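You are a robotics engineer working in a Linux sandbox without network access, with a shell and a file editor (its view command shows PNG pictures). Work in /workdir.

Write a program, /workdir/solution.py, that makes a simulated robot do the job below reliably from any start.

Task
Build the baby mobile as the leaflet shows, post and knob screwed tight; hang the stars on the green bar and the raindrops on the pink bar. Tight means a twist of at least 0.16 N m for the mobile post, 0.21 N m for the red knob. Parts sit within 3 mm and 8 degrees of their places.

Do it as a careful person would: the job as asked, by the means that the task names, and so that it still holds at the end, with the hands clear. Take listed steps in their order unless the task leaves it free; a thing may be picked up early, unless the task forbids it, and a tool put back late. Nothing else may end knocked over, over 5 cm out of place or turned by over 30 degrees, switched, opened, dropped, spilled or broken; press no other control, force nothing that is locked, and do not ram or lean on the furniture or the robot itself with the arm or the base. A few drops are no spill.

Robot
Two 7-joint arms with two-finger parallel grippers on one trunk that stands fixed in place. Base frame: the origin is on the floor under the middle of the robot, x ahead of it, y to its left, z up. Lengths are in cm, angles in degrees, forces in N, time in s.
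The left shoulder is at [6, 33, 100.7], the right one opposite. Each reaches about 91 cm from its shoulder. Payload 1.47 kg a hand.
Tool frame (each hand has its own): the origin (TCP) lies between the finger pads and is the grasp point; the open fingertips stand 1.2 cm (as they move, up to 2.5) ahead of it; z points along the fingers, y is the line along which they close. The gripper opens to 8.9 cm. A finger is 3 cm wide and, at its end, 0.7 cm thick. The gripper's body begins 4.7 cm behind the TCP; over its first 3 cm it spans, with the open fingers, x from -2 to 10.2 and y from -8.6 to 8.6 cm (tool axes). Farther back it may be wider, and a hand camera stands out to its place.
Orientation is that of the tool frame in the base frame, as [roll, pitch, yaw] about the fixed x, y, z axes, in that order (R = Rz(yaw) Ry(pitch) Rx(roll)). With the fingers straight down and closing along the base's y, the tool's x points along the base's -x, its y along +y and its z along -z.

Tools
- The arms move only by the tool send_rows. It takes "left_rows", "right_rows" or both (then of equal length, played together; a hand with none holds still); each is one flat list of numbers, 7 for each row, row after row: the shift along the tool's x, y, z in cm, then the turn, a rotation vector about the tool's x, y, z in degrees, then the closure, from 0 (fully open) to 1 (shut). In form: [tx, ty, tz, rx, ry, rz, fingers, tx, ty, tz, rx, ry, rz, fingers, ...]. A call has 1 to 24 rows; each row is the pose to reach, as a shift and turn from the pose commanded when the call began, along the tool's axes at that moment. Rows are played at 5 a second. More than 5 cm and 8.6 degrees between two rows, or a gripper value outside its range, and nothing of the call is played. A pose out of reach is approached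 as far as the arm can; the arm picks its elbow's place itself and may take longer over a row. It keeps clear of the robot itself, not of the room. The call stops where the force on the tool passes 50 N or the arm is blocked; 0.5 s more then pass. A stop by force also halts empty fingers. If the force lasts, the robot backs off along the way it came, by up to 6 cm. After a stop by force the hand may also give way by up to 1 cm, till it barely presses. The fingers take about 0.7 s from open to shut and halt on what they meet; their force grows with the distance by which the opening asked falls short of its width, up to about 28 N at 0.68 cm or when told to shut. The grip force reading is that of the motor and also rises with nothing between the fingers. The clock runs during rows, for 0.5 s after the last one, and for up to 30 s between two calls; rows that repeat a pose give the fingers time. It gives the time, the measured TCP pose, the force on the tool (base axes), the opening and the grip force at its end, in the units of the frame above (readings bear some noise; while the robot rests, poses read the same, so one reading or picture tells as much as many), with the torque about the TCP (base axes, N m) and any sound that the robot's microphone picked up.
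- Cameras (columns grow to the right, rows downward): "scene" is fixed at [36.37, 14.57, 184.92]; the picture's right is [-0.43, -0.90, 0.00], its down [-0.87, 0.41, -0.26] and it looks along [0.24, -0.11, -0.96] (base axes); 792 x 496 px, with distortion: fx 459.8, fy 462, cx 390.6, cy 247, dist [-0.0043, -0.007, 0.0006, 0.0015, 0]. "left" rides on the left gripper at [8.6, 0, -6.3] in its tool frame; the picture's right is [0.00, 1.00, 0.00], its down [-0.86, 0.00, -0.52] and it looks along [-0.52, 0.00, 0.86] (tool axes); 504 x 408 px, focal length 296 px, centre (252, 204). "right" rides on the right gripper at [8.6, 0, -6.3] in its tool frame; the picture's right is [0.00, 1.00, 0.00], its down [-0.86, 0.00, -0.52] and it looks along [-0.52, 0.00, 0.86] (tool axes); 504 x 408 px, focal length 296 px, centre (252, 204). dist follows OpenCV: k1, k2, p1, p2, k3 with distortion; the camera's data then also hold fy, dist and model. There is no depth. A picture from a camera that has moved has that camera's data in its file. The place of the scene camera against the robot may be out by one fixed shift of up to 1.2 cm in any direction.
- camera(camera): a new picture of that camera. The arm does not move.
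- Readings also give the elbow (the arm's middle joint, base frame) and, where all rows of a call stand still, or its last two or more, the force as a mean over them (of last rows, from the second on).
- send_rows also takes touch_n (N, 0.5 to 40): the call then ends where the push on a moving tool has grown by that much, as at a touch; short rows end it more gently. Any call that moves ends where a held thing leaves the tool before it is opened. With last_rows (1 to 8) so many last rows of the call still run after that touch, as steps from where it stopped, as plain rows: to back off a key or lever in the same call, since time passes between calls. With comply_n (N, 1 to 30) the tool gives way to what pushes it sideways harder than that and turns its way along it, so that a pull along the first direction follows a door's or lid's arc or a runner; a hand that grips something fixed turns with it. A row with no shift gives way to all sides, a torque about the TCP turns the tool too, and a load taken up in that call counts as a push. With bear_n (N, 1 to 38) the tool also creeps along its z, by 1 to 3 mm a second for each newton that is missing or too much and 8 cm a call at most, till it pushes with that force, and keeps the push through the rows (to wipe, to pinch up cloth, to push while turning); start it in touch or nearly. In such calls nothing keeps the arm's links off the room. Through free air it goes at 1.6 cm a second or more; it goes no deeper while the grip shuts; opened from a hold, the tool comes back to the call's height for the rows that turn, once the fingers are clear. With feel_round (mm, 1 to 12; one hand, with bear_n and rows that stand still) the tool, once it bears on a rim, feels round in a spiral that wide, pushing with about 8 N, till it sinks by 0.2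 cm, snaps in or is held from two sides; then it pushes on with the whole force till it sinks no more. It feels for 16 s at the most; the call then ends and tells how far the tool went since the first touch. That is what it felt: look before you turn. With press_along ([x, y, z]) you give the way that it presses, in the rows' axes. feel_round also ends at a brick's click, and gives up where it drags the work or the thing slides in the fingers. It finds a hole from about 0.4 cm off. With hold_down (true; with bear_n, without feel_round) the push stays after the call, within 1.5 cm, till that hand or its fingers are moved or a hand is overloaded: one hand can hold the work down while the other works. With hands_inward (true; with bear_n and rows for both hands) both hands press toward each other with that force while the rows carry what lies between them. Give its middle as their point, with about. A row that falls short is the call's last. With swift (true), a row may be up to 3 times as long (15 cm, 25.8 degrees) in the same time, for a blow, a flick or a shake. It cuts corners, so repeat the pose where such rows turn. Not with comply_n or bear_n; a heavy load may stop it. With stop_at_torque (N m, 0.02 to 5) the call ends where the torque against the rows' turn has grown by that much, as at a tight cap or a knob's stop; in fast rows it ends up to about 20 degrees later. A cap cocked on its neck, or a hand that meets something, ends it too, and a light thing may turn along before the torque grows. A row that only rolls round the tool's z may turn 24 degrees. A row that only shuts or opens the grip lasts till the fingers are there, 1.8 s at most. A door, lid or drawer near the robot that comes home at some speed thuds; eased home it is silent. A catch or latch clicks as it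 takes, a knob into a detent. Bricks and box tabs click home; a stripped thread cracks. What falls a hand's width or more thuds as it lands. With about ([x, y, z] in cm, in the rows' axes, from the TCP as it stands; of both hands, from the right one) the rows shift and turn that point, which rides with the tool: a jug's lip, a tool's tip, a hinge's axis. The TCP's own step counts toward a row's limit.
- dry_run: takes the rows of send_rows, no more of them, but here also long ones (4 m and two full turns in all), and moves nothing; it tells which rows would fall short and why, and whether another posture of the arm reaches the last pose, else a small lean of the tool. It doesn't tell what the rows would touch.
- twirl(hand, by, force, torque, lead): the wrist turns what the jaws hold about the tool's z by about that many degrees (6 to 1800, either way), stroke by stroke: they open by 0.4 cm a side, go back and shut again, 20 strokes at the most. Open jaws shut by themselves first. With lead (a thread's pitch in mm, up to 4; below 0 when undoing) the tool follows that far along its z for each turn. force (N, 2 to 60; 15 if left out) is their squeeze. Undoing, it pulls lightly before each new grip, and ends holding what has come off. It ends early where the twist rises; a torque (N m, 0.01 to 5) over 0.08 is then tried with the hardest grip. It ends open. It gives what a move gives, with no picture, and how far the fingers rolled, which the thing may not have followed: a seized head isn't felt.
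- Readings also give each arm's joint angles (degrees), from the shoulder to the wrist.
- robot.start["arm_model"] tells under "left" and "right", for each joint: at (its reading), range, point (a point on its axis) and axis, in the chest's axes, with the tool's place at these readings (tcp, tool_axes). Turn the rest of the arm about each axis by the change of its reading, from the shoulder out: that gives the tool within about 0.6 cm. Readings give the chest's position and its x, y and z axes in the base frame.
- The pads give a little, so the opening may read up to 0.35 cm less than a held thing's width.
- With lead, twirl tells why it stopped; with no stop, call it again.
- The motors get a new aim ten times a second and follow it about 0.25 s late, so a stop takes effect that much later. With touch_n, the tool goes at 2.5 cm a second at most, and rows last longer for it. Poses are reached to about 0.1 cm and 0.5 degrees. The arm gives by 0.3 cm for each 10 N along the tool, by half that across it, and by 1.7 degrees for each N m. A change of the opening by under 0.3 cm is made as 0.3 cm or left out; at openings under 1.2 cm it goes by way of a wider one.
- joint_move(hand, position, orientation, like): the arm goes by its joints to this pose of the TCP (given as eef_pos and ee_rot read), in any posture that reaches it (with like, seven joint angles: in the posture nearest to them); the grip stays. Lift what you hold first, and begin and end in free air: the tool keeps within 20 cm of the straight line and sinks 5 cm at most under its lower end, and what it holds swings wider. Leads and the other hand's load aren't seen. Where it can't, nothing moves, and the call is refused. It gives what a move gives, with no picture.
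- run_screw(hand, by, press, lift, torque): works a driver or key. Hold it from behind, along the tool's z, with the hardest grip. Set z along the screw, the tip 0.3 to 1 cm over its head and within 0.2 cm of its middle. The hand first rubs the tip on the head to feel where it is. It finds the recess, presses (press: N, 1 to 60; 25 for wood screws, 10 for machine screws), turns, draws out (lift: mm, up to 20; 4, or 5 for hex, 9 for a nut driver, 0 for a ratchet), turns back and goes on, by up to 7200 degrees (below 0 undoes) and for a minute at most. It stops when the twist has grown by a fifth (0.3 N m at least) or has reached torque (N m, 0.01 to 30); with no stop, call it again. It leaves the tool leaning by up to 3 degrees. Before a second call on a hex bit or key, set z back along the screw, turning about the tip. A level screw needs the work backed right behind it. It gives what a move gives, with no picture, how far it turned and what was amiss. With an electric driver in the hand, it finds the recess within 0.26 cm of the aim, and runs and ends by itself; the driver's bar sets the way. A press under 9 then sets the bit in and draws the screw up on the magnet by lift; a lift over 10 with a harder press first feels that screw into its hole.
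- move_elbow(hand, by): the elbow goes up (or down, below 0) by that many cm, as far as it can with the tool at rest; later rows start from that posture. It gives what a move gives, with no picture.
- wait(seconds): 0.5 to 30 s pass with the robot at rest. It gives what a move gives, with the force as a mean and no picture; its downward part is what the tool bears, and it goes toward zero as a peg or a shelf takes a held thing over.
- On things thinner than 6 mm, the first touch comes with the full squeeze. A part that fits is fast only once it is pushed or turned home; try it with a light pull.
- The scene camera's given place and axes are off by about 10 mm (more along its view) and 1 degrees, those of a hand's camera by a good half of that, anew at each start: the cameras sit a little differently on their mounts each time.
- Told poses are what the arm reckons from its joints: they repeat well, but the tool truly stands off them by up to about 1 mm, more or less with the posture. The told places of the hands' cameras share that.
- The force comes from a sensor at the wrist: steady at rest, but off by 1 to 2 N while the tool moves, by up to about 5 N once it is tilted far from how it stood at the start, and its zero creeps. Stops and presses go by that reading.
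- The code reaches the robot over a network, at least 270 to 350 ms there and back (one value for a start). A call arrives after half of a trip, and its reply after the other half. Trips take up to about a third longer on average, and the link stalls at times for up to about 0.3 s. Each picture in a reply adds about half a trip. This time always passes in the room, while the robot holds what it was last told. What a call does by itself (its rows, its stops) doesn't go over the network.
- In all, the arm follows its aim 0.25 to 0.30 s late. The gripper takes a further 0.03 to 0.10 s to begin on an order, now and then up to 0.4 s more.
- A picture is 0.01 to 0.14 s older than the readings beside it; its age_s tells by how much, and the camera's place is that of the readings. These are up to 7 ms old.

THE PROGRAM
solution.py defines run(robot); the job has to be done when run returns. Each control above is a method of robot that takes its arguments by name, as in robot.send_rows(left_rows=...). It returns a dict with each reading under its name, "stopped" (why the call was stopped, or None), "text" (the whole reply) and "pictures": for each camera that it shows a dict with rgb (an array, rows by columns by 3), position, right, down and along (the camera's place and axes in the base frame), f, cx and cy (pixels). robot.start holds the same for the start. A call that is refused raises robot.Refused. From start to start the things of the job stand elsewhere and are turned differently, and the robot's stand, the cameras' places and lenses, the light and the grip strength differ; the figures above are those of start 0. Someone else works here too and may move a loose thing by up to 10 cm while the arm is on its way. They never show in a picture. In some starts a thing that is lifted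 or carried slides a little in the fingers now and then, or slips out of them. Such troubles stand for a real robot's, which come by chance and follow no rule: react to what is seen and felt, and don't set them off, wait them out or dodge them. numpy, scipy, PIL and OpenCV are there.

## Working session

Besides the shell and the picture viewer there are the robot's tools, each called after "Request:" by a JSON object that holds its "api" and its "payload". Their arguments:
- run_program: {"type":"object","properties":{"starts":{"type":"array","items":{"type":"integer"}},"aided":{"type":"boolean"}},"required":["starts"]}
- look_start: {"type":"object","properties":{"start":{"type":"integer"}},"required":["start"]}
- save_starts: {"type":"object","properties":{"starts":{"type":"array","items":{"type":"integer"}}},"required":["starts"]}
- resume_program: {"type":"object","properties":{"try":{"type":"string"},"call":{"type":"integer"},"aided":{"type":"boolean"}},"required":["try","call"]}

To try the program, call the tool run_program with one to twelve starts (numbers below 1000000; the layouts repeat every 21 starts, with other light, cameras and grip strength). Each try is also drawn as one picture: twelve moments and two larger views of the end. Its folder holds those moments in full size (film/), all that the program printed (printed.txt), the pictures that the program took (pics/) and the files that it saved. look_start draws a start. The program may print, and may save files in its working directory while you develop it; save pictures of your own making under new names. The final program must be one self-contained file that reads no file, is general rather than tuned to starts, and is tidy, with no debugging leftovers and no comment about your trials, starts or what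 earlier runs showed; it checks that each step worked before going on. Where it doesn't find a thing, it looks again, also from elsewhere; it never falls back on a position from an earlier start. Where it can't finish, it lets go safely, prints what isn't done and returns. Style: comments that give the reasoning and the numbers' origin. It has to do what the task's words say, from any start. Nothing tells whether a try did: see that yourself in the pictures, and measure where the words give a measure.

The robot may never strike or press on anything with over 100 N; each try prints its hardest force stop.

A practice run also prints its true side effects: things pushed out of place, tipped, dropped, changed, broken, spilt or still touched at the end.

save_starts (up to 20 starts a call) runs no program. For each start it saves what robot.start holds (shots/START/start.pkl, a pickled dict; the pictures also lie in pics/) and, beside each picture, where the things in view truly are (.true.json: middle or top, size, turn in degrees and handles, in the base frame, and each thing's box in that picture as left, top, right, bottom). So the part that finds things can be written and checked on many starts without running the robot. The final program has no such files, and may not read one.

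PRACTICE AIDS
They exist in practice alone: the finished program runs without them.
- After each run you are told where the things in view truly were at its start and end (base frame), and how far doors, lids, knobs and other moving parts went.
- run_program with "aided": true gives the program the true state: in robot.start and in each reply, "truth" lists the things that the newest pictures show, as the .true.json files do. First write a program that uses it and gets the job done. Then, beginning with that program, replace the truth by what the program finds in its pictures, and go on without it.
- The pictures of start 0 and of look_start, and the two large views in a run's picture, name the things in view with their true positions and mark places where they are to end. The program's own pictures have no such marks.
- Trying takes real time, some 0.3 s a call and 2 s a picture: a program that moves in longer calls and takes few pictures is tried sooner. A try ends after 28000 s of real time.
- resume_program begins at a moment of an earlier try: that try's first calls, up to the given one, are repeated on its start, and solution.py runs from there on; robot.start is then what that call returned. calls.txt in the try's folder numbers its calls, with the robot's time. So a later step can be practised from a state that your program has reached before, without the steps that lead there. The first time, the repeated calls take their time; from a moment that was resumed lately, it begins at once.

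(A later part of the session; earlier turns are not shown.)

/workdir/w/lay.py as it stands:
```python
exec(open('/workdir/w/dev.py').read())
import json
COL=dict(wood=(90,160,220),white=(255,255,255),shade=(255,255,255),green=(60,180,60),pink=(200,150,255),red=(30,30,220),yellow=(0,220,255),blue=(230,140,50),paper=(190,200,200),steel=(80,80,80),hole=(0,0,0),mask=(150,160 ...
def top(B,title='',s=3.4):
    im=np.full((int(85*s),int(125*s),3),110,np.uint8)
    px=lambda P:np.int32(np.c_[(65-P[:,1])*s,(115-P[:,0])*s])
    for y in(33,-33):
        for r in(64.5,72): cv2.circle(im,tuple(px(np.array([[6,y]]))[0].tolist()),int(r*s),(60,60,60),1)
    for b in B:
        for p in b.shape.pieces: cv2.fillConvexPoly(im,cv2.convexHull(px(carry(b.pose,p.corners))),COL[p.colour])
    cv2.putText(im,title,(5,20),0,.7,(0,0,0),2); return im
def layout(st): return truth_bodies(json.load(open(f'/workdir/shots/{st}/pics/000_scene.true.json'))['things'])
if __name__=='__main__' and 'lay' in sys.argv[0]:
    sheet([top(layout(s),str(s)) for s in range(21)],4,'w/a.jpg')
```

```bash
cd /workdir; cat m/2_vision.py
```

```text
# ---------------------------------------------------------------- pictures

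# Hue (middle, half-width) and the saturation at which a colour starts and is sure, once the table
# has been balanced to grey. Pink is washed out to pale lilac where the light glances off it.
HUES = {'wood': (34, 13, 0.22, 0.38), 'yellow': (50, 9, 0.30, 0.50), 'green': (120, 30, 0.15, 0.35),
        'blue': (205, 20, 0.22, 0.42), 'pink': (325, 26, 0.08, 0.25), 'red': (2, 11, 0.35, 0.58)}


def tint(colour, rgb):
    """How much each pixel looks like that colour, from 0 to 1; the table is (1, 1, 1)."""
    hue, saturation, value = np.moveaxis(cv2.cvtColor(rgb, cv2.COLOR_RGB2HSV), -1, 0)
    if colour in HUES:
        middle, width, faint, sure = HUES[colour]
        return (ramp(np.abs(wrap(hue - middle)), width + 5, width - 3)
                * ramp(saturation, faint, sure) * ramp(value, 0.1, 0.25))
    if colour == 'ink':
        return ramp(saturation, 0.25, 0.45)
    if colour == 'black':
        return ramp(value, 0.7, 0.3)
    if colour == 'grey':
        return ramp(saturation, 0.2, 0.1) * ramp(value, 0.3, 0.5) * ramp(value, 1.45, 1.25)
    # Upright paper catches less light than the white drum's top.
    return ramp(saturation, 0.3, 0.2) * ramp(value, 1.03, 1.2 if colour == 'paper' else 1.4)


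def in_work_area(points, nearest=40, farthest=115, spread=72):
    """Whether points lie in the sector ahead of the robot where its table can be."""
    distance = norm(points[..., :2])
    return (distance > nearest) & (distance < farthest) & (np.abs(heading(points)) < spread)


class Camera:
    """A camera's pose in the frame that carries it: as told, and a correction that is fitted."""

    def __init__(self, picture, carrier=np.eye(4)):
        self.told = inverse(carrier) @ frame(picture['along'], picture['right'], picture['position'])
        self.error = np.eye(4)


class View:
    """One picture, with the pose of the tool that took it and that tool's fingers."""

    def __init__(self, picture, camera, tool=np.eye(4), fingers=()):
        self.camera, self.tool, self.fingers = camera, tool, list(fingers)
        self.matrix = np.array([[picture['f'], 0, picture['cx'] - 0.5],
                                [0, picture.get('fy', picture['f']), picture['cy'] - 0.5], [0, 0, 1]])
        self.rgb = picture['rgb'].astype(np.float32)
        if 'dist' in picture:
            self.rgb = cv2.undistort(self.rgb, self.matrix, np.asarray(picture['dist']))
        self.size = np.array(self.rgb.shape[1::-1])
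        self.rgb /= np.float32(self.table_colour())

    def without_fingers(self):
        view = copy.copy(self)
        view.fingers = []
        return view

    def table_colour(self):
        """The grey table shows this picture's colour cast and exposure."""
        pixels = np.mgrid[:self.size[0]:4, :self.size[1]:4].reshape(2, -1).T
        rays, eye = self.rays(pixels) @ self.pose[:3, :3].T, place(self.pose)
        spots = eye + rays * ((TABLE - eye[2]) / np.minimum(rays[:, 2:], -1e-3))
        on_table = in_work_area(spots, 58, 95, 55)
        colours = self.rgb[pixels[:, 1], pixels[:, 0]][on_table if on_table.mean() > 0.1 else ...]
        colours = np.vstack([colours[colours.min(1) > 45], (128, 128, 128)])
        hues, cast = colours / colours.mean(1, keepdims=True), np.ones(3)
        for spread in (0.25, 0.12, 0.06):
            distance = norm(hues - cast)
            grey = distance <= max(spread, distance.min())
            cast = np.median(hues[grey], 0)
        return cast * np.median(colours[grey].mean(1))

    @property
    def pose(self):
        return self.tool @ self.camera.told @ self.camera.error

    def pixels(self, local):
        """Pixels of points in the camera's frame; those behind it land outside the picture."""
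        scaled = local / np.maximum(local[..., 2:], 1e-3)
        return np.where(local[..., 2:] > 1, (scaled @ self.matrix.T)[..., :2], -1e4)

    def project(self, points):
        return self.pixels(carry(inverse(self.pose), points))

    def rays(self, pixels):
        """Rays in the camera's frame, each of depth 1."""
        return np.c_[pixels, np.ones(len(pixels))] @ inverse(self.matrix).T

    def inside(self, pixels, border=5):
        return ((pixels > border) & (pixels < self.size - 1 - border)).all(-1)

    def sample(self, layer, points):
        """A layer's values at the points' pixels; zero outside the picture."""
        column, row = np.moveaxis(np.clip(self.project(points) + 1.5, 0, self.size + 1).astype(int), -1, 0)
        return np.pad(layer, 1)[row, column]

    def uncovered(self, bodies):
        """1 for the pixels that show neither these bodies nor the fingers."""
        layer = np.ones(self.rgb.shape[:2], np.float32)
        for body in (*bodies, *self.fingers):
            for piece in body.shape.pieces:
                local = carry(inverse(self.pose) @ body.seen_from(self), piece.corners)
                if local[:, 2].max() > 1.5:
                    pixels = self.pixels(np.maximum(local, (-np.inf, -np.inf, 1.5)))
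                    cv2.fillConvexPoly(layer, cv2.convexHull(np.int32(pixels + 0.5)), 0)
        return layer

    def cast(self, pixels, bodies):
        """Depth and colour of the first piece along each pixel's ray."""
        rays = self.rays(pixels)
        depth, colour = np.full(len(rays), np.inf), np.full(len(rays), '', 'U8')
        for body in (*bodies, *self.fingers):
            to_body = inverse(body.seen_from(self)) @ self.pose
            eye, ways = place(to_body), rays @ to_body[:3, :3].T
            lines = unit(ways)

            def passing(solid):
                offset = solid.centre - eye
                return np.flatnonzero(offset @ offset - (lines @ offset) ** 2 < solid.radius ** 2)

            for piece in body.shape.pieces if len(passing(body.shape)) else ():
                near = passing(piece)
                slope = ways[near] @ piece.planes[:, :3].T + 1e-12
                reach = -(piece.planes[:, :3] @ eye + piece.planes[:, 3]) / slope
                enter = np.where(slope < 0, reach, 0).max(1)
                hit = (enter < np.where(slope > 0, reach, np.inf).min(1)) & (enter < depth[near])
                depth[near[hit]], colour[near[hit]] = enter[hit], piece.colour
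        return depth, colour


# ---------------------------------------------------------------- fitting outlines to edges

class Outline:
    """Points of a body's outline that a view should show, each with the colours on its two sides."""

    def __init__(self, view, body, others):
        self.view, self.body = view, body
        edges, colours = body.shape.edges, body.shape.edge_colours
        eye = np.r_[place(inverse(body.seen_from(view)) @ view.pose), 1]
        rim = ((edges[:, 9:13] @ eye > 0) != (edges[:, 13:17] @ eye > 0)) & (colours != 'mask')
        self.edges, inner = edges[rim], colours[rim]
        local, pixels, normals = self.projected()
        keep = np.flatnonzero(view.inside(pixels))
        keep = keep[thin(np.c_[pixels[keep], np.round(normals[keep]) * 2.5], 2.5)]
        depth, outer = view.cast(pixels[keep] + 1.5 * normals[keep], [body, *others])
        shown = (depth > local[keep, 2] - 0.3) & (outer != inner[keep]) & (outer != 'mask')
        self.edges, self.inner, self.outer = self.edges[keep[shown]], inner[keep[shown]], outer[shown]

    def projected(self):
        """The points in the camera's frame, their pixels, and their outward normals in the picture."""
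        pose = inverse(self.view.pose) @ self.body.seen_from(self.view)
        local = carry(pose, self.edges[:, :3])
        across = np.cross(local, self.edges[:, 3:6] @ pose[:3, :3].T)
        across *= np.sign(np.sum(across * (local - carry(pose, self.edges[:, 6:9])), 1))[:, None]
        return local, self.view.pixels(local), unit(across[:, :2])

    def search(self, reach):
        """Looks for each point's edge within reach (cm) along its normal.

        Returns the points, normals, offsets in pixels, and how convincing each edge is (0 to 1).
        """
        local, pixels, normals = self.projected()
        step = np.maximum(reach * self.view.matrix[0, 0] / np.maximum(local[:, 2], 1) / 12, 0.5)
        along = np.arange(-16, 17) * step[:, None]
        spots = (pixels[:, None] + along[..., None] * normals[:, None]).astype(np.float32)
        rgb = cv2.remap(self.view.rgb, spots[..., 0], spots[..., 1], cv2.INTER_LINEAR,
                        borderMode=cv2.BORDER_REPLICATE)
        # Shading darkens a part's side and the table at its foot, so hue tells more than brightness.
        hues = 1.5 * rgb / (rgb.mean(-1, keepdims=True) + 0.5)
        signal = np.where(np.isin(self.inner, list(HUES))[:, None, None], hues, rgb)
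        change = norm(signal[:, 5:-3] - signal[:, 3:-5])
        # The right edge has the part's colour on its inner side only; a hole, on its outer side.
        fits = np.full(change.shape, 0.7)
        for colour in {*self.inner, *self.outer} & {*HUES, 'white', 'paper', 'black'}:
            score = tint(colour, rgb)
            drop = score[:, :-8] - score[:, 8:]
            fits[self.inner == colour] = drop[self.inner == colour]
            mouth = (self.inner == 'hole') & (self.outer == colour)
            fits[mouth] = 0.5 - 0.5 * drop[mouth]
        merit = np.sqrt(change) * (np.maximum(fits, 0) + 0.15)
        best = (merit * (1 - 0.5 * np.linspace(-1, 1, 25) ** 2)).argmax(1)
        rows = np.arange(len(best))
        window = np.clip(best[:, None] + np.arange(-2, 3), 0, 24)
        weights = change[rows[:, None], window] ** 4 + 1e-12
        offset = ((weights * window).sum(1) / weights.sum(1) - 12) * step
        return local, normals, offset, ramp(merit[rows, best], 0.05, 0.25)


class Fit(namedtuple('Fit', 'body good bad rough')):
    """A fitted body, and how many of its outline points do and do not lie on an edge.

    rough: the mean square of their distances from the edges, each cut off at 1.4 mm.
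    """

    @property
    def support(self):
        return self.good / (self.good + self.bad + 5)

    @property
    def worth(self):
        """For comparing fits of one thing: few misses tell more than many hits."""
        return self.good ** 0.5 * self.support ** 3


# How far a pose may well be off: three shifts, and three turns about the body's middle.
FIXED = (1e-4,) * 6
LEVEL = (1, 1, 1e-4, 1e-4, 1e-4, 15)  # on the table, as it lay before
LYING = (1, 1, 0.1, 0.7, 0.7, 15)     # on the table
LEANING = (1.5, 1.5, 1, 12, 12, 15)   # on some other part
GRIPPED = (0.6, 0.1, 0.5, 2, 8, 2)    # between the pads, in the tool's axes
STANDING = (1, 1, 0.1, 0.3, 0.3, 10)  # the mobile
UPRIGHT = (1, 1, 0.3, 0.3, 0.3, 1)    # a screw on its stud


def fit(bodies, slacks, views, others=(), reaches=(1.2, 0.6, 0.3, 0.15), camera=None):
    """Moves the bodies' outlines onto the edges in the views, by robust least squares.

    Returns a Fit for each body and leaves the given ones as they are. A camera that is given
    has its error fitted too.
    """
    first, bodies = bodies, [body.at(body.pose) for body in bodies]
    slack = np.r_[np.ravel(slacks), (0.6, 0.6, 0.6, 0.7, 0.7, 0.7) if camera else FIXED]
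    for reach in reaches:
        outlines = [(k, Outline(view, body, [b for b in (*bodies, *others) if b is not body]))
                    for k, body in enumerate(bodies) for view in views]
        for _ in range(3):
            pairs = [(b.middle - a.middle, b.pose @ inverse(a.pose)) for a, b in zip(first, bodies)]
            error = camera.error if camera else np.eye(4)
            moved = np.concatenate([np.r_[offset, rotation_vector(turned)]
                                    for offset, turned in pairs + [(place(error), error)]])
            matrix, vector = np.diag(slack ** -2.0), -moved / slack ** 2
            good, bad, rough = np.zeros((3, len(bodies)))
            for k, outline in outlines:
                if not len(outline.edges):
                    continue
                view, body = outline.view, bodies[k]
                local, normals, offset, merit = outline.search(reach)
                scale = view.matrix[0, 0] / np.maximum(local[:, 2], 1)
                pull = np.c_[normals, -np.sum(normals * local[:, :2], 1) / local[:, 2]] * scale[:, None]
                to_camera = inverse(view.pose) @ body.seen_from(view) @ inverse(body.pose)
                lever = local - carry(to_camera, body.middle[None])
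                rows = np.zeros((len(local), len(slack)))
                rows[:, 6 * k:6 * k + 3] = pull @ to_camera[:3, :3]
                rows[:, 6 * k + 3:6 * k + 6] = np.radians(np.cross(lever, pull) @ to_camera[:3, :3])
                rows[:, -6:] = -np.c_[pull, np.radians(np.cross(local, pull))]
                # Neighbouring points share their errors, so each counts as if it were 2 px off.
                spread = 0.7 + 0.35 * reach * scale
                weight = merit / (1 + (offset / spread) ** 2) ** 2 / (1.3 + spread) ** 2
                matrix += rows.T @ (rows * weight[:, None])
                vector += rows.T @ (offset * weight)
                agree = merit * ramp(np.abs(offset) - 0.04 * scale, 2.0, 1.0)
                good[k] += agree.sum()
                bad[k] += (1 - agree).sum()
                rough[k] += np.minimum((offset / scale) ** 2, 0.02).sum()
            steps = np.linalg.solve(matrix, vector).reshape(-1, 6)
            for body, step in zip(bodies, steps):
                body.pose = shift(step[:3]) @ swing(body.pose, body.middle, step[3:])
            if camera:
                camera.error = camera.error @ shift(steps[-1, :3]) @ turn(steps[-1, 3:])
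    return [Fit(*values) for values in zip(bodies, good, bad, (rough + 0.02) / (good + bad + 1))]


def refit(body, views, others, reaches=(1.2, 0.6, 0.3, 0.15)):
    """Fits a loose body flat on the table, or on something else if the edges clearly say so."""
    flat = body.laid_flat()
    result, = fit([flat], [LYING], views, others, reaches)
    if result.support < 0.9 and abs(flat.middle[2] - body.middle[2]) > 0.2:
        raised, = fit([body], [LYING], views, others, reaches)
        result = raised if raised.worth > 1.1 * result.worth else result
    if result.support < 0.9 and len(views) > 1:
        leaning, = fit([body], [LEANING], views, others, (2.0, *reaches))
        if leaning.worth > 1.25 * result.worth and leaning.support > 0.7 and leaning.body.height > -0.25:
            return leaning
    return result


def hole_shown(view, poses):
    """For poses of the knob: up to 1 if the view shows its hole there, down to -1 if it should but fails to.

    Closing the gaps in the red area gives the face as it would look without a hole. The hole is
    50 to 90 % darker than that; a shadow, 35 % at the most.
    """
    mouths = place(poses @ shift(-1.3 * Z))
    lines, red = mouths - place(view.pose), view.rgb[..., 0]

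    def disc(diameter):
        radius = int(diameter / 2 * view.matrix[0, 0] / max(norm(lines[0]), 5))
        return cv2.getStructuringElement(cv2.MORPH_ELLIPSE, (2 * radius + 1,) * 2)

    # Squared colours are more saturated, so a face that the light washes out still counts as red.
    face = cv2.morphologyEx(red * tint('red', view.rgb ** 2), cv2.MORPH_CLOSE, disc(1.1))
    dark = ramp(view.sample(cv2.dilate(1 - (red + 0.03) / (face + 0.03), disc(0.4)), mouths), 0.35, 0.5)
    facing = np.sum(unit(lines) * poses[:, :3, 2], 1)
    return (dark * ramp(facing, 0.15, 0.35)
            - (1 - dark) * ramp(facing, 0.35, 0.55) * (view.sample(face, mouths) > 0.1))


def knob_up(knob, before, views, others):
    """The knob is nearly a ball: its hole narrows the choice, then the least rough outline wins."""
    axis = Z if before is None else before[:3, 2]
    poses = np.vstack([(SPINS if abs(rest[2, 2]) < 0.9 else SAME) @ rest for rest in KNOB.rests])
    poses = shift(knob.middle * (X + Y) + (TABLE + knob.height * (knob.height > 1)) * Z) @ poses
    shown = sum(hole_shown(view, poses) for view in views)
    # The outlines differ by 1 mm, which is under a pixel from more than 30 cm away.
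    near = [view for view in views if norm(place(view.pose) - knob.middle) < 30]
    fits = [fit([knob.at(pose)], [(1, 1, 0.3, 0.7, 0.7, 15)], near or views, others, (0.4, 0.2))[0]
            for pose in poses[shown > shown.max() - 0.4]]
    habit = 0.8 if near else 0.1
    return min(fits, key=lambda each: each.rough * (habit if each.body.pose[:3, 2] @ axis > 0.94 else 1))


def way_up(result, before, views, others):
    """Settles which side of a fitted knob or bar is up; their outlines change little as they roll."""
    shape, best = result and result.body.shape, None
    if shape is KNOB:
        best = knob_up(result.body, before, views, others)
    elif shape in (GREEN, PINK) and result.support < 0.9:
        fits = [fit([result.body.at(pose)], [LEANING], views, others, (0.8, 0.4, 0.15))[0]
                for pose in result.body.pose @ turns(X, range(0, 360, 30))]
        best = max((each for each in fits if each.support > 0.9 and each.worth > 1.25 * result.worth),
                   key=lambda each: each.worth, default=None)
    return refit(best.body, views, others, (0.3, 0.15)) if best else result


# ---------------------------------------------------------------- finding things

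def probes(shape, rest):
    """Points on the top of a resting shape, and points on the table around it."""
    skin = carry(rest, np.vstack([0.85 * p.skin + 0.15 * p.centre for p in shape.pieces
                                  if p.colour == shape.colour]))
    inner = skin[skin[:, 2] > 0.3 * skin[:, 2].max()]
    footprint = carry(rest, shape.skin) * (X + Y)
    cell = max(0.7, shape.radius / 8)
    around = grid(shape.radius + 2 * cell, 0.4)
    outer = around[np.abs(cKDTree(footprint).query(around)[0] - 1.3 * cell) < 0.2]
    return inner[thin(inner, cell)], outer[thin(outer, 1.5 * cell)] + 0.5 * Z


def guesses(view, shape, others, spots):
    """(score, pose) for ways the shape may lie on the spots: its colour on it, grey round it."""
    shown = view.uncovered(others)
    own, grey = tint(shape.colour, view.rgb) * shown, tint('grey', view.rgb) * shown
    if shape.colour == 'wood':  # the parts are brighter than the table, the furniture's legs darker
        own *= ramp(view.rgb.max(-1), 0.2, 1.0)
    spots = spots[thin(spots, max(0.6, shape.radius / 12))]
    found = []
    for rest in shape.rests:
        inner, outer = probes(shape, rest)
        cross = carry(rest, shape.centre[None]) + 0.9 * np.array([X, Y, -X, -Y, 0 * Z])
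        ring = carry(SPINS, np.array([(shape.radius + 1.5) * X]))[:, 0]
        near = spots[view.sample(own, spots[:, None] + cross).max(1) > 0.3]
        near = near[view.sample(grey, near[:, None] + ring).mean(1) > 0.12]
        upright = len(shape.twins) > 2 and abs(rest[2, 2]) > 0.9
        yaws = turns(Z, [0] if upright else np.arange(0, 360, np.clip(100 / shape.radius, 6, 30)))
        scores = np.array([
            view.sample(1.5 * own - 0.5 * shown, near[:, None] + carry(yaw, inner)).mean(1)
            + view.sample(0.5 * grey - own, near[:, None] + carry(yaw, outer)).mean(1) for yaw in yaws])
        for _ in range(3 if len(near) else 0):
            j, i = np.unravel_index(scores.argmax(), scores.shape)
            found.append((scores[j, i], shift(near[i]) @ yaws[j] @ rest))
            scores[np.ix_(yaws[:, 0, :2] @ yaws[j, 0, :2] > 0, norm(near - near[i]) < shape.radius)] = -1
    return found


def leaflet_guesses(view, shape, others, spots):
    """Its paper is as pale as the robot's arms, so the leaflet is known by its printed pictures."""
    def on_sheet(*rows):  # (height, places across), read off a picture of it
        return np.array([(x, (z - 0.3) * LEAN, z) for z, xs in rows for x in xs])

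    printed = on_sheet((19, (-17, -13)), (12.6, (-15, -5, 5, 15)), (9.7, (-15, -5, 5, 15)),
                       (6.3, (-10,)), (4.2, (9, 11)), (2.3, (-10,)))
    blank = on_sheet((2, (-19, -15, -4, 0, 4, 16, 19)), (5.5, (-19, -15, -4, 16, 19)))
    paper, grey = tint('paper', view.rgb) * view.uncovered(others), tint('grey', view.rgb)
    ink = cv2.dilate(tint('ink', view.rgb), np.ones((5, 5), np.uint8))
    spots = spots[thin(spots, 1.0)]
    spots = spots[view.sample(paper, spots + 3 * Z) > 0.2]
    if not len(spots):
        return []
    poses = (shift(spots)[:, None] @ turns(Z, range(-160, -10, 3))).reshape(-1, 4, 4)
    scores = (view.sample(ink, carry(poses, printed)).mean(1)
              * view.sample(paper * (1 - ink), carry(poses, blank)).mean(1)
              * view.sample(grey, carry(poses, np.outer(range(-18, 19, 6), X) - 2 * Y)).mean(1))
    return [(scores.max() ** (1 / 3), poses[scores.argmax()])]


def locate(body, views, others, spots):
    """The best Fit of the body on any of the spots, or None if it is not in the views."""
    guess = leaflet_guesses if body.shape is LEAFLET else guesses
    found = [each for view in views for each in guess(view, body.shape, others, spots)]
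    found.sort(key=lambda each: -each[0])
    best, most, rests = None, 0, []
    reaches = (max(1.2, body.shape.radius / 8), 1.0, 0.5, 0.15)
    for score, pose in found:
        rests.append(body.shape.rest_of(pose))
        if score > max(0.3, 0.6 * found[0][0]) and rests.count(rests[-1]) <= 4:
            result = refit(body.at(pose), views, others, reaches)
            # Some rests differ only in a hole or notch; the usual one wins unless the edges object.
            worth = result.worth * score ** 0.5 * (1 if rests[-1] else 1.1)
            known = any(b.shape is body.shape and norm(b.middle - result.body.middle) < 2 for b in others)
            if result.support > 0.45 and worth > most and not known:
                best, most = result, worth
    return way_up(best, body.pose, views, others)


def table_sides(view, points):
    """Half-planes (a, b, c), with a x + b y + c < 0 on the table that the points rest on.

    Its top measures 130 x 72 cm. Each pair of sides is tried at every place round the points, and
    only what lies between all the well-marked pairs counts as table.
    """
    rgb = cv2.GaussianBlur(view.rgb, (0, 0), 0.8)

    def pairs(normal, width):
        along, across = points @ normal, points @ np.cross(Z, normal)
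        offsets = np.arange(along.max() - width, along.min(), 0.4)
        line = np.outer(np.linspace(across.min(), across.max(), 60), np.cross(Z, normal)) + TABLE * Z
        marks = np.zeros(len(offsets))
        for side, outward in ((offsets, -0.8), (offsets + width, 0.8)) if len(offsets) else ():
            inner, outer, deep = (np.dstack([view.sample(rgb[..., c], line + np.outer(side + step, normal)[:, None])
                                             for c in range(3)]) for step in (-outward, outward, -4 * outward))
            step = norm(inner - outer) - norm(inner - deep)  # the table itself is plain
            marks += (ramp(step, 0.02, 0.2) * tint('grey', inner) * outer.any(-1)).mean(1)
        return [(mark, [np.r_[-normal[:2], offset], np.r_[normal[:2], -offset - width]])
                for mark, offset in zip(marks, offsets)]

    def well_marked(found):
        best = max(mark for mark, _ in found)
        return np.vstack([sides for mark, sides in found if mark >= 0.9 * best - 0.08])

    long_sides = well_marked([pair for yaw in range(-60, 61) for pair in pairs(toward(yaw), 72)])
    return np.vstack([long_sides, well_marked(pairs(toward(heading(long_sides[1::2].mean(0)) + 90), 130))])
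```

```bash
cd /workdir; sleep 500; tail -n 6 w/mockA.txt; tail -n 5 w/mockB.txt; pgrep -f mock.py
```

```text
#4 cpu 100 rows 1580: aside green bar l [65 40] 0; aside pink bar l [65 32] 0; aside post l [65 48] 0; foot [62  9];   slow place_foot 34; aside knob l [65 25] 0; aside knob l [65 35] 0; turn 30 ; turn 90 ; turn 90 ; turn 90 ; turn 90 ; turn 90 
#5 cpu 90 rows 1414: aside raindrop r [ 65 -35] 0; aside post l [60 55] 1; aside post l [60 55] 0; turn 90 ; turn 90 ; turn 90 ; turn 90 ; turn 90 ; turn 90 
#6 cpu 100 rows 1597: foot [62  9]; push pink bar [88 13]; aside pink bar l [58 52] 0; aside post l [65 35] 0; aside knob l [58 35] 0; turn 90 ; turn 90 ; turn 90 ; turn 90 ; turn 90 ; turn 90 
#7 cpu 96 rows 1409: foot [63 11]; aside post l [65 42] 0; aside knob l [62 38] 0; turn 30 ; turn 90 ; turn 90 ; turn 90 ; turn 90 ; turn 90 
#8 cpu 83 rows 1651: aside green bar l [60 25] 0; aside drum l [62 35] 0; foot [57 -1]; push pink bar [80 10]; aside post r [62 18] 0; aside knob l [62 25] 0; turn 60 ; turn 90 ; turn 90 ; turn 90 ; turn 105 ; turn 105 
#9 cpu 107 rows 1320: foot [60  5]; aside knob l [62 50] 0; aside post l [58 58] 0; turn 60 ; turn 90 ; turn 90 ; turn 90 
#16 cpu 80 rows 1377: foot [59  3]; aside post l [62 50] 0; turn 60 ; turn 90 ; turn 90 ; turn 60 ; turn 105 ; turn 105 
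#17 cpu 107 rows 1423: aside post l [60 55] 1; aside post l [60 55] 0; aside knob l [65 32] 0; turn 60 ; turn 90 ; turn 90 ; turn 90 ; turn 90 ; turn 90 
#18 cpu 95 rows 1451: foot [60  4]; aside post l [62 50] 1; aside post l [60 52] 0; aside knob l [65 30] 0; turn 90 ; turn 90 ; turn 90 ; turn 90 ; turn 90 ; turn 90 
#19 cpu 100 rows 1334: aside post l [58 58] 0; foot [60  4]; aside knob l [65 30] 0; turn 60 ; turn 90 ; turn 90 ; turn 90 
#20 cpu 86 rows 1316: foot [61  7]; aside post l [55 48] 0; aside knob l [65 35] 0; turn 90 ; turn 90 ; turn 90 ; turn 90 
15929
```

Request:
{"api": "run_program", "payload": {"starts": [189,190,191,192,193,194,195,196,197,198,199,200], "aided": true}}

```text
start 189: the program ran to its end; ended at 1718 s after 919 calls; force stops 0; side effects: none; picture: runs/050_start189/film.png
truly, at the start (base frame, cm): mobile foot middle [58.6, 2.3, 75.9], turned 176.0 degrees; mobile drum middle [71.7, 17.8, 75.5], turned -98.0 degrees; green cross bar middle [54.0, 29.3, 74.8], turned -88.0 degrees; pink cross bar middle [60.5, 26.8, 74.8], turned 86.0 degrees; wooden star middle [58.9, -13.0, 74.8], turned -85.0 degrees; wooden star middle [76.2, -25.4, 74.8], turned -123.0 degrees; wooden raindrop middle [59.2, -24.9, 74.8], turned -118.0 degrees; wooden raindrop middle [79.2, -13.8, 74.8], turned -83.0 degrees; mobile post middle [69.1, 28.0, 76.1], turned 175.0 degrees; red knob middle [73.4, 2.8, 75.4], turned 120.0 degrees
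truly, at the end (base frame, cm): mobile foot middle [59.6, 1.5, 75.9], turned -67.0 degrees; mobile drum middle [59.6, 1.5, 94.9], turned -13.0 degrees; green cross bar middle [59.6, 1.6, 97.2], turned 82.0 degrees; pink cross bar middle [59.5, 1.6, 97.2], turned -8.0 degrees; wooden star middle [58.1, -9.6, 93.9], turned -8.0 degrees; wooden star middle [61.1, 12.8, 93.9], turned 172.0 degrees; wooden raindrop middle [70.7, -0.1, 93.4], turned 82.0 degrees; wooden raindrop middle [48.5, 3.3, 93.4], turned -97.0 degrees; mobile post middle [59.6, 1.5, 87.8], turned -85.0 degrees; red knob middle [59.6, 1.5, 99.4], turned 22.0 degrees

start 190: the program ran to its end; ended at 1697 s after 923 calls; force stops 0; side effects: none; picture: runs/050_start190/film.png
truly, at the start (base frame, cm): mobile foot middle [59.3, 4.0, 75.9], turned 12.0 degrees; mobile drum middle [71.2, 40.8, 75.5], turned -175.0 degrees; green cross bar middle [52.3, 29.5, 74.8], turned 79.0 degrees; pink cross bar middle [59.9, 33.7, 74.8], turned 90.0 degrees; wooden star middle [56.5, -15.1, 74.8], turned -95.0 degrees; wooden star middle [70.6, -22.1, 74.8], turned -86.0 degrees; wooden raindrop middle [59.2, -27.3, 74.8], turned -70.0 degrees; wooden raindrop middle [69.0, -12.5, 74.8], turned -91.0 degrees; mobile post middle [78.3, 28.0, 75.6], turned 163.0 degrees; red knob middle [72.2, 17.9, 75.4], turned -134.0 degrees
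truly, at the end (base frame, cm): mobile foot middle [60.0, 3.8, 75.9], turned -168.0 degrees; mobile drum middle [59.9, 3.8, 94.9], turned -34.0 degrees; green cross bar middle [60.0, 3.9, 97.2], turned 177.0 degrees; pink cross bar middle [59.9, 3.8, 97.2], turned -93.0 degrees; wooden star middle [48.6, 4.5, 93.9], turned -93.0 degrees; wooden star middle [71.1, 3.3, 93.9], turned 87.0 degrees; wooden raindrop middle [60.6, 15.1, 93.4], turned 177.0 degrees; wooden raindrop middle [59.3, -7.5, 93.4], turned -3.0 degrees; mobile post middle [60.0, 3.8, 87.8], turned -13.0 degrees; red knob middle [60.0, 3.8, 99.4], turned 113.0 degrees

start 191: the program ran to its end; ended at 2209 s after 1150 calls; force stops 0; side effects: none; picture: runs/050_start191/film.png
truly, at the start (base frame, cm): mobile foot middle [67.9, -6.7, 75.9], turned -178.0 degrees; mobile drum middle [85.4, 18.3, 75.5], turned -22.0 degrees; green cross bar middle [64.1, 29.7, 74.8], turned 94.0 degrees; pink cross bar middle [70.2, 21.0, 74.8], turned -90.0 degrees; wooden star middle [68.1, -22.3, 74.8], turned -84.0 degrees; wooden star middle [81.6, -32.7, 74.8], turned -98.0 degrees; wooden raindrop middle [68.1, -32.7, 74.8], turned -95.0 degrees; wooden raindrop middle [80.6, -22.5, 74.8], turned -81.0 degrees; mobile post middle [60.9, 7.8, 75.2], turned 138.0 degrees; red knob middle [74.9, 31.2, 75.4], turned 174.0 degrees
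truly, at the end (base frame, cm): mobile foot middle [67.3, 20.5, 75.9], turned -28.0 degrees; mobile drum middle [67.3, 20.4, 94.9], turned 52.0 degrees; green cross bar middle [67.3, 20.5, 97.2], turned -5.0 degrees; pink cross bar middle [67.3, 20.5, 97.2], turned 84.0 degrees; wooden star middle [56.1, 21.6, 93.9], turned -95.0 degrees; wooden star middle [78.5, 19.6, 93.9], turned 85.0 degrees; wooden raindrop middle [68.5, 31.7, 93.4], turned 174.0 degrees; wooden raindrop middle [66.2, 9.5, 93.4], turned -7.0 degrees; mobile post middle [67.3, 20.5, 87.8], turned -18.0 degrees; red knob middle [67.3, 20.5, 99.4], turned 18.0 degrees

start 192: the program ran to its end; ended at 1663 s after 919 calls; force stops 0; side effects: none; picture: runs/050_start192/film.png
truly, at the start (base frame, cm): mobile foot middle [62.2, -7.1, 75.9], turned -156.0 degrees; mobile drum middle [85.5, 25.6, 75.5], turned 71.0 degrees; green cross bar middle [53.8, 23.6, 74.8], turned 78.0 degrees; pink cross bar middle [73.7, 33.9, 74.8], turned -95.0 degrees; wooden star middle [58.8, -22.9, 74.8], turned -70.0 degrees; wooden star middle [70.3, -30.0, 74.8], turned -90.0 degrees; wooden raindrop middle [70.7, -38.9, 74.8], turned -75.0 degrees; wooden raindrop middle [71.8, -21.7, 74.8], turned -87.0 degrees; mobile post middle [87.1, -0.1, 75.6], turned 26.0 degrees; red knob middle [69.4, 7.5, 75.4], turned 142.0 degrees
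truly, at the end (base frame, cm): mobile foot middle [56.5, -2.5, 75.9], turned 48.0 degrees; mobile drum middle [56.5, -2.4, 94.9], turned -63.0 degrees; green cross bar middle [56.5, -2.5, 97.2], turned -163.0 degrees; pink cross bar middle [56.5, -2.5, 97.2], turned -74.0 degrees; wooden star middle [45.6, -5.7, 93.9], turned -73.0 degrees; wooden star middle [67.3, 0.8, 93.9], turned 107.0 degrees; wooden raindrop middle [53.3, 8.4, 93.4], turned -164.0 degrees; wooden raindrop middle [59.7, -13.4, 93.4], turned 17.0 degrees; mobile post middle [56.5, -2.5, 87.8], turned -15.0 degrees; red knob middle [56.5, -2.5, 99.4], turned 38.0 degrees

start 193: the program ran to its end; ended at 4100 s after 1948 calls; force stops 0; side effects: mob knob on the floor; picture: runs/050_start193/film.png
truly, at the start (base frame, cm): mobile foot middle [63.3, -7.3, 75.9], turned 106.0 degrees; mobile drum middle [80.1, 20.3, 75.5], turned -78.0 degrees; green cross bar middle [59.3, 19.0, 74.8], turned -89.0 degrees; pink cross bar middle [65.2, 21.0, 74.8], turned -90.0 degrees; wooden star middle [62.3, -23.3, 74.8], turned -89.0 degrees; wooden star middle [80.3, -36.8, 74.8], turned -77.0 degrees; wooden raindrop middle [67.1, -34.6, 74.8], turned -115.0 degrees; wooden raindrop middle [75.9, -21.6, 74.8], turned -106.0 degrees; mobile post middle [71.7, 15.6, 75.6], turned -102.0 degrees; red knob middle [79.2, 0.3, 75.4], turned 50.0 degrees
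truly, at the end (base frame, cm): mobile foot middle [60.0, 4.8, 75.9], turned 103.0 degrees; mobile drum middle [59.9, 4.8, 94.9], turned -108.0 degrees; green cross bar middle [59.9, 4.8, 97.2], turned -28.0 degrees; pink cross bar middle [59.9, 4.8, 97.2], turned 62.0 degrees; wooden star middle [62.3, -23.3, 74.8], turned -89.0 degrees; wooden star middle [80.3, -36.8, 74.8], turned -77.0 degrees; wooden raindrop middle [67.1, -34.6, 74.8], turned -115.0 degrees; wooden raindrop middle [75.9, -21.6, 74.8], turned -106.0 degrees; mobile post middle [60.0, 4.8, 87.8], turned -174.0 degrees

start 194: the program ran to its end; ended at 1672 s after 893 calls; force stops 0; side effects: none; picture: runs/050_start194/film.png
truly, at the start (base frame, cm): mobile foot middle [60.7, 3.0, 75.9], turned 74.0 degrees; mobile drum middle [71.7, 32.6, 75.5], turned 161.0 degrees; green cross bar middle [52.6, 33.3, 74.8], turned -97.0 degrees; pink cross bar middle [61.0, 34.5, 74.8], turned 92.0 degrees; wooden star middle [57.2, -13.1, 74.8], turned -53.0 degrees; wooden star middle [72.9, -24.7, 74.8], turned -109.0 degrees; wooden raindrop middle [58.8, -25.7, 74.8], turned -63.0 degrees; wooden raindrop middle [70.0, -12.2, 74.8], turned -97.0 degrees; mobile post middle [89.7, 19.5, 75.6], turned -74.0 degrees; red knob middle [74.4, 22.5, 75.4], turned -139.0 degrees
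truly, at the end (base frame, cm): mobile foot middle [61.5, 3.0, 75.9], turned -76.0 degrees; mobile drum middle [61.5, 3.0, 94.9], turned -26.0 degrees; green cross bar middle [61.5, 3.0, 97.2], turned 24.0 degrees; pink cross bar middle [61.5, 3.0, 97.2], turned -66.0 degrees; wooden star middle [51.6, -1.5, 93.9], turned -66.0 degrees; wooden star middle [71.6, 7.7, 93.9], turned 114.0 degrees; wooden raindrop middle [57.0, 13.1, 93.4], turned -156.0 degrees; wooden raindrop middle [66.0, -7.3, 93.4], turned 24.0 degrees; mobile post middle [61.5, 3.0, 87.8], turned 18.0 degrees; red knob middle [61.5, 3.0, 99.4], turned 152.0 degrees

start 195: the program ran to its end; ended at 1710 s after 932 calls; force stops 0; side effects: none; picture: runs/050_start195/film.png
truly, at the start (base frame, cm): mobile foot middle [69.2, -2.8, 75.9], turned -11.0 degrees; mobile drum middle [77.5, 31.0, 75.5], turned -174.0 degrees; green cross bar middle [57.5, 37.3, 74.8], turned 49.0 degrees; pink cross bar middle [87.5, 12.8, 74.8], turned -78.0 degrees; wooden star middle [56.7, -17.2, 74.8], turned -74.0 degrees; wooden star middle [76.2, -25.4, 74.8], turned -86.0 degrees; wooden raindrop middle [63.5, -34.1, 74.8], turned -87.0 degrees; wooden raindrop middle [73.5, -16.3, 74.8], turned -89.0 degrees; mobile post middle [67.8, 17.8, 75.6], turned 153.0 degrees; red knob middle [54.7, 0.1, 75.4], turned -149.0 degrees
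truly, at the end (base frame, cm): mobile foot middle [63.0, 8.3, 75.9], turned -172.0 degrees; mobile drum middle [63.0, 8.3, 94.9], turned -8.0 degrees; green cross bar middle [63.0, 8.4, 97.2], turned -163.0 degrees; pink cross bar middle [62.9, 8.3, 97.2], turned 107.0 degrees; wooden star middle [52.2, 5.2, 93.9], turned -73.0 degrees; wooden star middle [73.8, 11.7, 93.9], turned 107.0 degrees; wooden raindrop middle [66.1, -2.5, 93.4], turned 17.0 degrees; wooden raindrop middle [59.8, 19.0, 93.4], turned -164.0 degrees; mobile post middle [63.0, 8.3, 87.8], turned 6.0 degrees; red knob middle [63.0, 8.3, 99.4], turned -144.0 degrees

start 196: the program ran to its end; ended at 3307 s after 1554 calls; force stops 0; side effects: none; picture: runs/050_start196/film.png
truly, at the start (base frame, cm): mobile foot middle [70.6, -4.0, 75.9], turned 3.0 degrees; mobile drum middle [75.5, 23.2, 75.5], turned 100.0 degrees; green cross bar middle [51.4, 25.6, 74.8], turned -86.0 degrees; pink cross bar middle [59.0, 33.6, 74.8], turned 101.0 degrees; wooden star middle [57.0, -23.5, 74.8], turned -117.0 degrees; wooden star middle [72.1, -30.8, 74.8], turned -84.0 degrees; wooden raindrop middle [54.9, -36.4, 74.8], turned -97.0 degrees; wooden raindrop middle [71.8, -19.9, 74.8], turned -88.0 degrees; mobile post middle [56.0, -1.0, 75.6], turned -69.0 degrees; red knob middle [68.1, 19.7, 75.4], turned -138.0 degrees
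truly, at the end (base frame, cm): mobile foot middle [63.0, 11.0, 75.9], turned 3.0 degrees; mobile drum middle [75.5, 23.2, 75.5], turned 100.0 degrees; green cross bar middle [51.5, 25.6, 74.8], turned -85.0 degrees; pink cross bar middle [59.0, 33.6, 74.8], turned 101.0 degrees; wooden star middle [57.0, -23.5, 74.8], turned -117.0 degrees; wooden star middle [72.1, -30.8, 74.8], turned -84.0 degrees; wooden raindrop middle [54.9, -36.4, 74.8], turned -97.0 degrees; wooden raindrop middle [71.8, -19.9, 74.8], turned -88.0 degrees; mobile post middle [60.0, 11.8, 77.7], turned 41.0 degrees; red knob middle [68.1, 19.7, 75.4], turned -138.0 degrees

start 197: the program ran to its end; ended at 1869 s after 984 calls; force stops 0; side effects: none; picture: runs/050_start197/film.png
truly, at the start (base frame, cm): mobile foot middle [60.7, -15.6, 75.9], turned -160.0 degrees; mobile drum middle [64.7, 1.3, 75.5], turned -19.0 degrees; green cross bar middle [54.2, 10.4, 74.8], turned -101.0 degrees; pink cross bar middle [79.9, 10.4, 74.8], turned 95.0 degrees; wooden star middle [57.6, -34.0, 74.8], turned -72.0 degrees; wooden star middle [74.8, -47.0, 74.8], turned -85.0 degrees; wooden raindrop middle [56.1, -43.6, 74.8], turned -76.0 degrees; wooden raindrop middle [78.5, -35.0, 74.8], turned -105.0 degrees; mobile post middle [87.4, -16.3, 75.6], turned -163.0 degrees; red knob middle [62.0, 9.7, 75.4], turned 134.0 degrees
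truly, at the end (base frame, cm): mobile foot middle [57.1, -3.3, 75.9], turned 40.0 degrees; mobile drum middle [57.1, -3.2, 94.9], turned 171.0 degrees; green cross bar middle [57.1, -3.2, 97.2], turned -164.0 degrees; pink cross bar middle [57.1, -3.2, 97.2], turned -74.0 degrees; wooden star middle [46.5, -6.2, 93.9], turned -74.0 degrees; wooden star middle [68.1, 0.0, 94.0], turned 106.0 degrees; wooden raindrop middle [53.9, 7.6, 93.4], turned -164.0 degrees; wooden raindrop middle [60.2, -14.0, 93.4], turned 16.0 degrees; mobile post middle [57.1, -3.3, 87.8], turned 172.0 degrees; red knob middle [57.1, -3.3, 99.4], turned 26.0 degrees

start 198: the program ran to its end; ended at 1914 s after 999 calls; force stops 0; side effects: none; picture: runs/050_start198/film.png
truly, at the start (base frame, cm): mobile foot middle [62.3, 3.4, 75.9], turned 175.0 degrees; mobile drum middle [77.3, 31.8, 75.5], turned -176.0 degrees; green cross bar middle [55.1, 37.7, 74.8], turned 93.0 degrees; pink cross bar middle [60.2, 31.0, 74.8], turned -90.0 degrees; wooden star middle [58.5, -11.5, 74.8], turned -67.0 degrees; wooden star middle [76.2, -23.3, 74.8], turned -127.0 degrees; wooden raindrop middle [60.8, -22.8, 74.8], turned -74.0 degrees; wooden raindrop middle [77.9, -9.1, 74.8], turned -83.0 degrees; mobile post middle [73.6, 21.3, 75.6], turned 0.0 degrees; red knob middle [84.1, -0.2, 75.4], turned 27.0 degrees
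truly, at the end (base frame, cm): mobile foot middle [58.9, 4.6, 75.9], turned 24.0 degrees; mobile drum middle [58.9, 4.6, 94.9], turned 19.0 degrees; green cross bar middle [58.9, 4.7, 97.2], turned 16.0 degrees; pink cross bar middle [58.9, 4.7, 97.2], turned 106.0 degrees; wooden star middle [48.1, 1.6, 93.9], turned -74.0 degrees; wooden star middle [69.8, 7.7, 93.9], turned 106.0 degrees; wooden raindrop middle [55.8, 15.6, 93.4], turned -164.0 degrees; wooden raindrop middle [61.9, -6.3, 93.4], turned 15.0 degrees; mobile post middle [58.9, 4.6, 87.8], turned 22.0 degrees; red knob middle [58.9, 4.6, 99.4], turned 62.0 degrees

start 199: the program ran to its end; ended at 686 s after 275 calls; force stops 0; side effects: none; picture: runs/050_start199/film.png
truly, at the start (base frame, cm): mobile foot middle [56.0, 33.3, 75.9], turned -139.0 degrees; mobile drum middle [49.1, 50.2, 75.5], turned 175.0 degrees; green cross bar middle [32.3, 43.7, 74.8], turned -44.0 degrees; pink cross bar middle [30.9, 52.5, 74.8], turned -44.0 degrees; wooden star middle [59.7, 18.1, 74.8], turned -49.0 degrees; wooden star middle [82.2, 18.2, 74.8], turned -19.0 degrees; wooden raindrop middle [70.2, 8.2, 74.8], turned -48.0 degrees; wooden raindrop middle [76.6, 30.6, 74.8], turned -44.0 degrees; mobile post middle [63.1, 58.4, 75.6], turned -7.0 degrees; red knob middle [37.4, 59.1, 75.4], turned -72.0 degrees
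truly, at the end (base frame, cm): mobile foot middle [56.0, 33.3, 75.9], turned -139.0 degrees; mobile drum middle [49.1, 50.2, 75.5], turned 175.0 degrees; green cross bar middle [32.3, 43.7, 74.8], turned -44.0 degrees; pink cross bar middle [30.9, 52.5, 74.8], turned -44.0 degrees; wooden star middle [59.7, 18.1, 74.8], turned -49.0 degrees; wooden star middle [86.5, 26.7, 74.8], turned -16.0 degrees; wooden raindrop middle [70.2, 8.2, 74.8], turned -48.0 degrees; wooden raindrop middle [76.6, 30.6, 74.8], turned -44.0 degrees; mobile post middle [63.1, 58.4, 75.6], turned -7.0 degrees; red knob middle [37.4, 59.1, 75.4], turned -72.0 degrees

start 200: the program ran to its end; ended at 1869 s after 1031 calls; force stops 0; side effects: none; picture: runs/050_start200/film.png
truly, at the start (base frame, cm): mobile foot middle [65.9, -6.5, 75.9], turned -28.0 degrees; mobile drum middle [68.2, 24.9, 75.5], turned 176.0 degrees; green cross bar middle [52.6, 15.8, 74.8], turned 90.0 degrees; pink cross bar middle [60.2, 25.9, 74.8], turned -95.0 degrees; wooden star middle [59.2, -22.4, 74.8], turned -105.0 degrees; wooden star middle [73.5, -32.4, 74.8], turned -111.0 degrees; wooden raindrop middle [59.5, -34.6, 74.8], turned -108.0 degrees; wooden raindrop middle [73.3, -23.0, 74.8], turned -94.0 degrees; mobile post middle [88.0, 1.3, 75.6], turned -79.0 degrees; red knob middle [79.3, 15.0, 75.4], turned -119.0 degrees
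truly, at the end (base frame, cm): mobile foot middle [58.1, -1.3, 75.9], turned 177.0 degrees; mobile drum middle [58.1, -1.3, 94.9], turned 17.0 degrees; green cross bar middle [58.1, -1.3, 97.2], turned 18.0 degrees; pink cross bar middle [58.1, -1.3, 97.2], turned 108.0 degrees; wooden star middle [47.1, -4.7, 93.9], turned -72.0 degrees; wooden star middle [68.7, 2.2, 93.9], turned 108.0 degrees; wooden raindrop middle [54.6, 9.6, 93.4], turned -162.0 degrees; wooden raindrop middle [61.6, -12.0, 93.4], turned 17.0 degrees; mobile post middle [58.1, -1.3, 87.8], turned -7.0 degrees; red knob middle [58.1, -1.3, 99.4], turned 117.0 degrees
```

```bash
cd /workdir; for s in 189 190 191 192 193 194 195 196 197 198 199 200; do echo "== $s"; grep -E "TROUBLE|SOUND|REFUSED|Not done|Traceback" runs/050_start$s/log.txt | cut -c1-200 | head -24; done
```

```text
== 189
[833 1538s] TROUBLE the raindrop is not where it was < sight < push < free < free < move_aside < fetch < hang
== 190
[299 569s] TROUBLE the left fingers met something < approach < take < fetch < stack
[303 580s] TROUBLE the pink bar is not where it was < sight < take < fetch < stack
== 191
[222 482s] TROUBLE the drum slipped out of the fingers < send < play < travel < go < set_down < move_aside < clear_away < make_room
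[488 936s] TROUBLE the knob slipped out of the fingers < send < play < line < take < move_aside < fetch < start_thread < screw
[506 984s] TROUBLE the knob cannot be taken as planned < take < move_aside < fetch < start_thread < screw
[1129 2162s] TROUBLE the raindrop does not hang in its place < hang
== 192
== 193
[71 178s] TROUBLE the green bar slipped out of the fingers < send < play < travel < go < set_down < move_aside < clear_away < place_foot
[178 396s] TROUBLE the knob slipped out of the fingers < send < play < travel < go < set_down < move_aside < clear_away < make_room
[179 397s]    SOUND ['heard: thud, thud']
[544 1048s] TROUBLE the knob is nowhere to be seen < find < locate_both < screw
[638 1253s] TROUBLE the knob is nowhere to be seen < find < locate_both < screw
[746 1488s] TROUBLE the knob is nowhere to be seen < find < locate_both < screw
[844 1699s] TROUBLE the knob is nowhere to be seen < find < locate_both < screw
[941 1908s] TROUBLE the knob is nowhere to be seen < find < locate_both < screw
[1049 2145s] TROUBLE the knob is nowhere to be seen < find < locate_both < screw
[1145 2351s] TROUBLE the knob is nowhere to be seen < find < locate_both < screw
[1237 2555s] TROUBLE the knob is nowhere to be seen < find < locate_both < screw
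[1346 2797s] TROUBLE the knob is nowhere to be seen < find < locate_both < screw
[1442 3002s] TROUBLE the knob is nowhere to be seen < find < locate_both < screw
[1539 3212s] TROUBLE the knob is nowhere to be seen < find < locate_both < screw
[1646 3442s] TROUBLE the knob is nowhere to be seen < find < locate_both < screw
[1743 3647s] TROUBLE the knob is nowhere to be seen < find < locate_both < screw
[1837 3852s] TROUBLE the knob is nowhere to be seen < find < locate_both < screw
[1945 4092s] TROUBLE the knob is nowhere to be seen < find < locate_both < screw
Not done: screwing the knob tight, hanging the first star, hanging the second star, hanging the first raindrop, hanging the second raindrop, the last check.
== 194
== 195
[617 1139s] TROUBLE the star slipped out of the fingers < send < play < line < take < fetch < hang
== 196
[93 240s] TROUBLE the post slipped out of the fingers < send < play < travel < go < set_down < move_aside < fetch < start_thread < screw
[190 444s] TROUBLE the post is nowhere to be seen < find < locate_both < screw
[303 678s] TROUBLE the post is nowhere to be seen < find < locate_both < screw
[403 888s] TROUBLE the post is nowhere to be seen < find < locate_both < screw
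[504 1095s] TROUBLE the post is nowhere to be seen < find < locate_both < screw
[617 1330s] TROUBLE the post is nowhere to be seen < find < locate_both < screw
[719 1540s] TROUBLE the post is nowhere to be seen < find < locate_both < screw
[820 1750s] TROUBLE the post is nowhere to be seen < find < locate_both < screw
[931 1989s] TROUBLE the post is nowhere to be seen < find < locate_both < screw
[1032 2204s] TROUBLE the post is nowhere to be seen < find < locate_both < screw
[1133 2414s] TROUBLE the post is nowhere to be seen < find < locate_both < screw
[1244 2644s] TROUBLE the post is nowhere to be seen < find < locate_both < screw
[1346 2859s] TROUBLE the post is nowhere to be seen < find < locate_both < screw
[1444 3068s] TROUBLE the post is nowhere to be seen < find < locate_both < screw
[1551 3297s] TROUBLE the post is nowhere to be seen < find < locate_both < screw
Not done: screwing the post tight, stacking the drum, stacking the green bar, stacking the pink bar, screwing the knob tight, hanging the first star, hanging the second star, hanging the first raindro
== 197
== 198
[856 1619s] TROUBLE the raindrop cannot be taken as planned < take < move_aside < clear_away < prepare < hang
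== 199
[63 172s] TROUBLE the fingers did not get the star < take < move_aside < clear_away < make_room
[82 216s] TROUBLE the star cannot be taken as planned < take < move_aside < clear_away < make_room
[96 253s] TROUBLE the star is not where it was < sight < push < free < free < move_aside < clear_away < make_room
[110 286s] TROUBLE the star is not where it was < sight < push < free < free < move_aside < clear_away < make_room
[125 322s] TROUBLE the star is not where it was < sight < push < free < free < move_aside < clear_away < make_room
[139 356s] TROUBLE the star is not where it was < sight < push < free < free < move_aside < clear_away < make_room
[154 391s] TROUBLE the star is not where it was < sight < push < free < free < move_aside < clear_away < make_room
[168 427s] TROUBLE the star is not where it was < sight < push < free < free < move_aside < clear_away < make_room
[185 468s] TROUBLE the star is not where it was < sight < push < free < free < move_aside < clear_away < make_room
[199 502s] TROUBLE the star is not where it was < sight < push < free < free < move_aside < clear_away < make_room
[214 538s] TROUBLE the star is not where it was < sight < push < free < free < move_aside < clear_away < make_room
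[228 571s] TROUBLE the star is not where it was < sight < push < free < free < move_aside < clear_away < make_room
[243 606s] TROUBLE the star is not where it was < sight < push < free < free < move_aside < clear_away < make_room
[257 639s] TROUBLE the star is not where it was < sight < push < free < free < move_aside < clear_away < make_room
[272 676s] TROUBLE the star is not where it was < sight < push < free < free < move_aside < clear_away < make_room
Not done: making room, screwing the post tight, stacking the drum, stacking the green bar, stacking the pink bar, screwing the knob tight, hanging the first star, hanging the second star, hanging the 
== 200
[668 1209s] TROUBLE the star slipped out of the fingers < send < play < line < take < fetch < hang
[882 1600s] TROUBLE the raindrop slipped out of the fingers < send < play < travel < go < bring < hang
```

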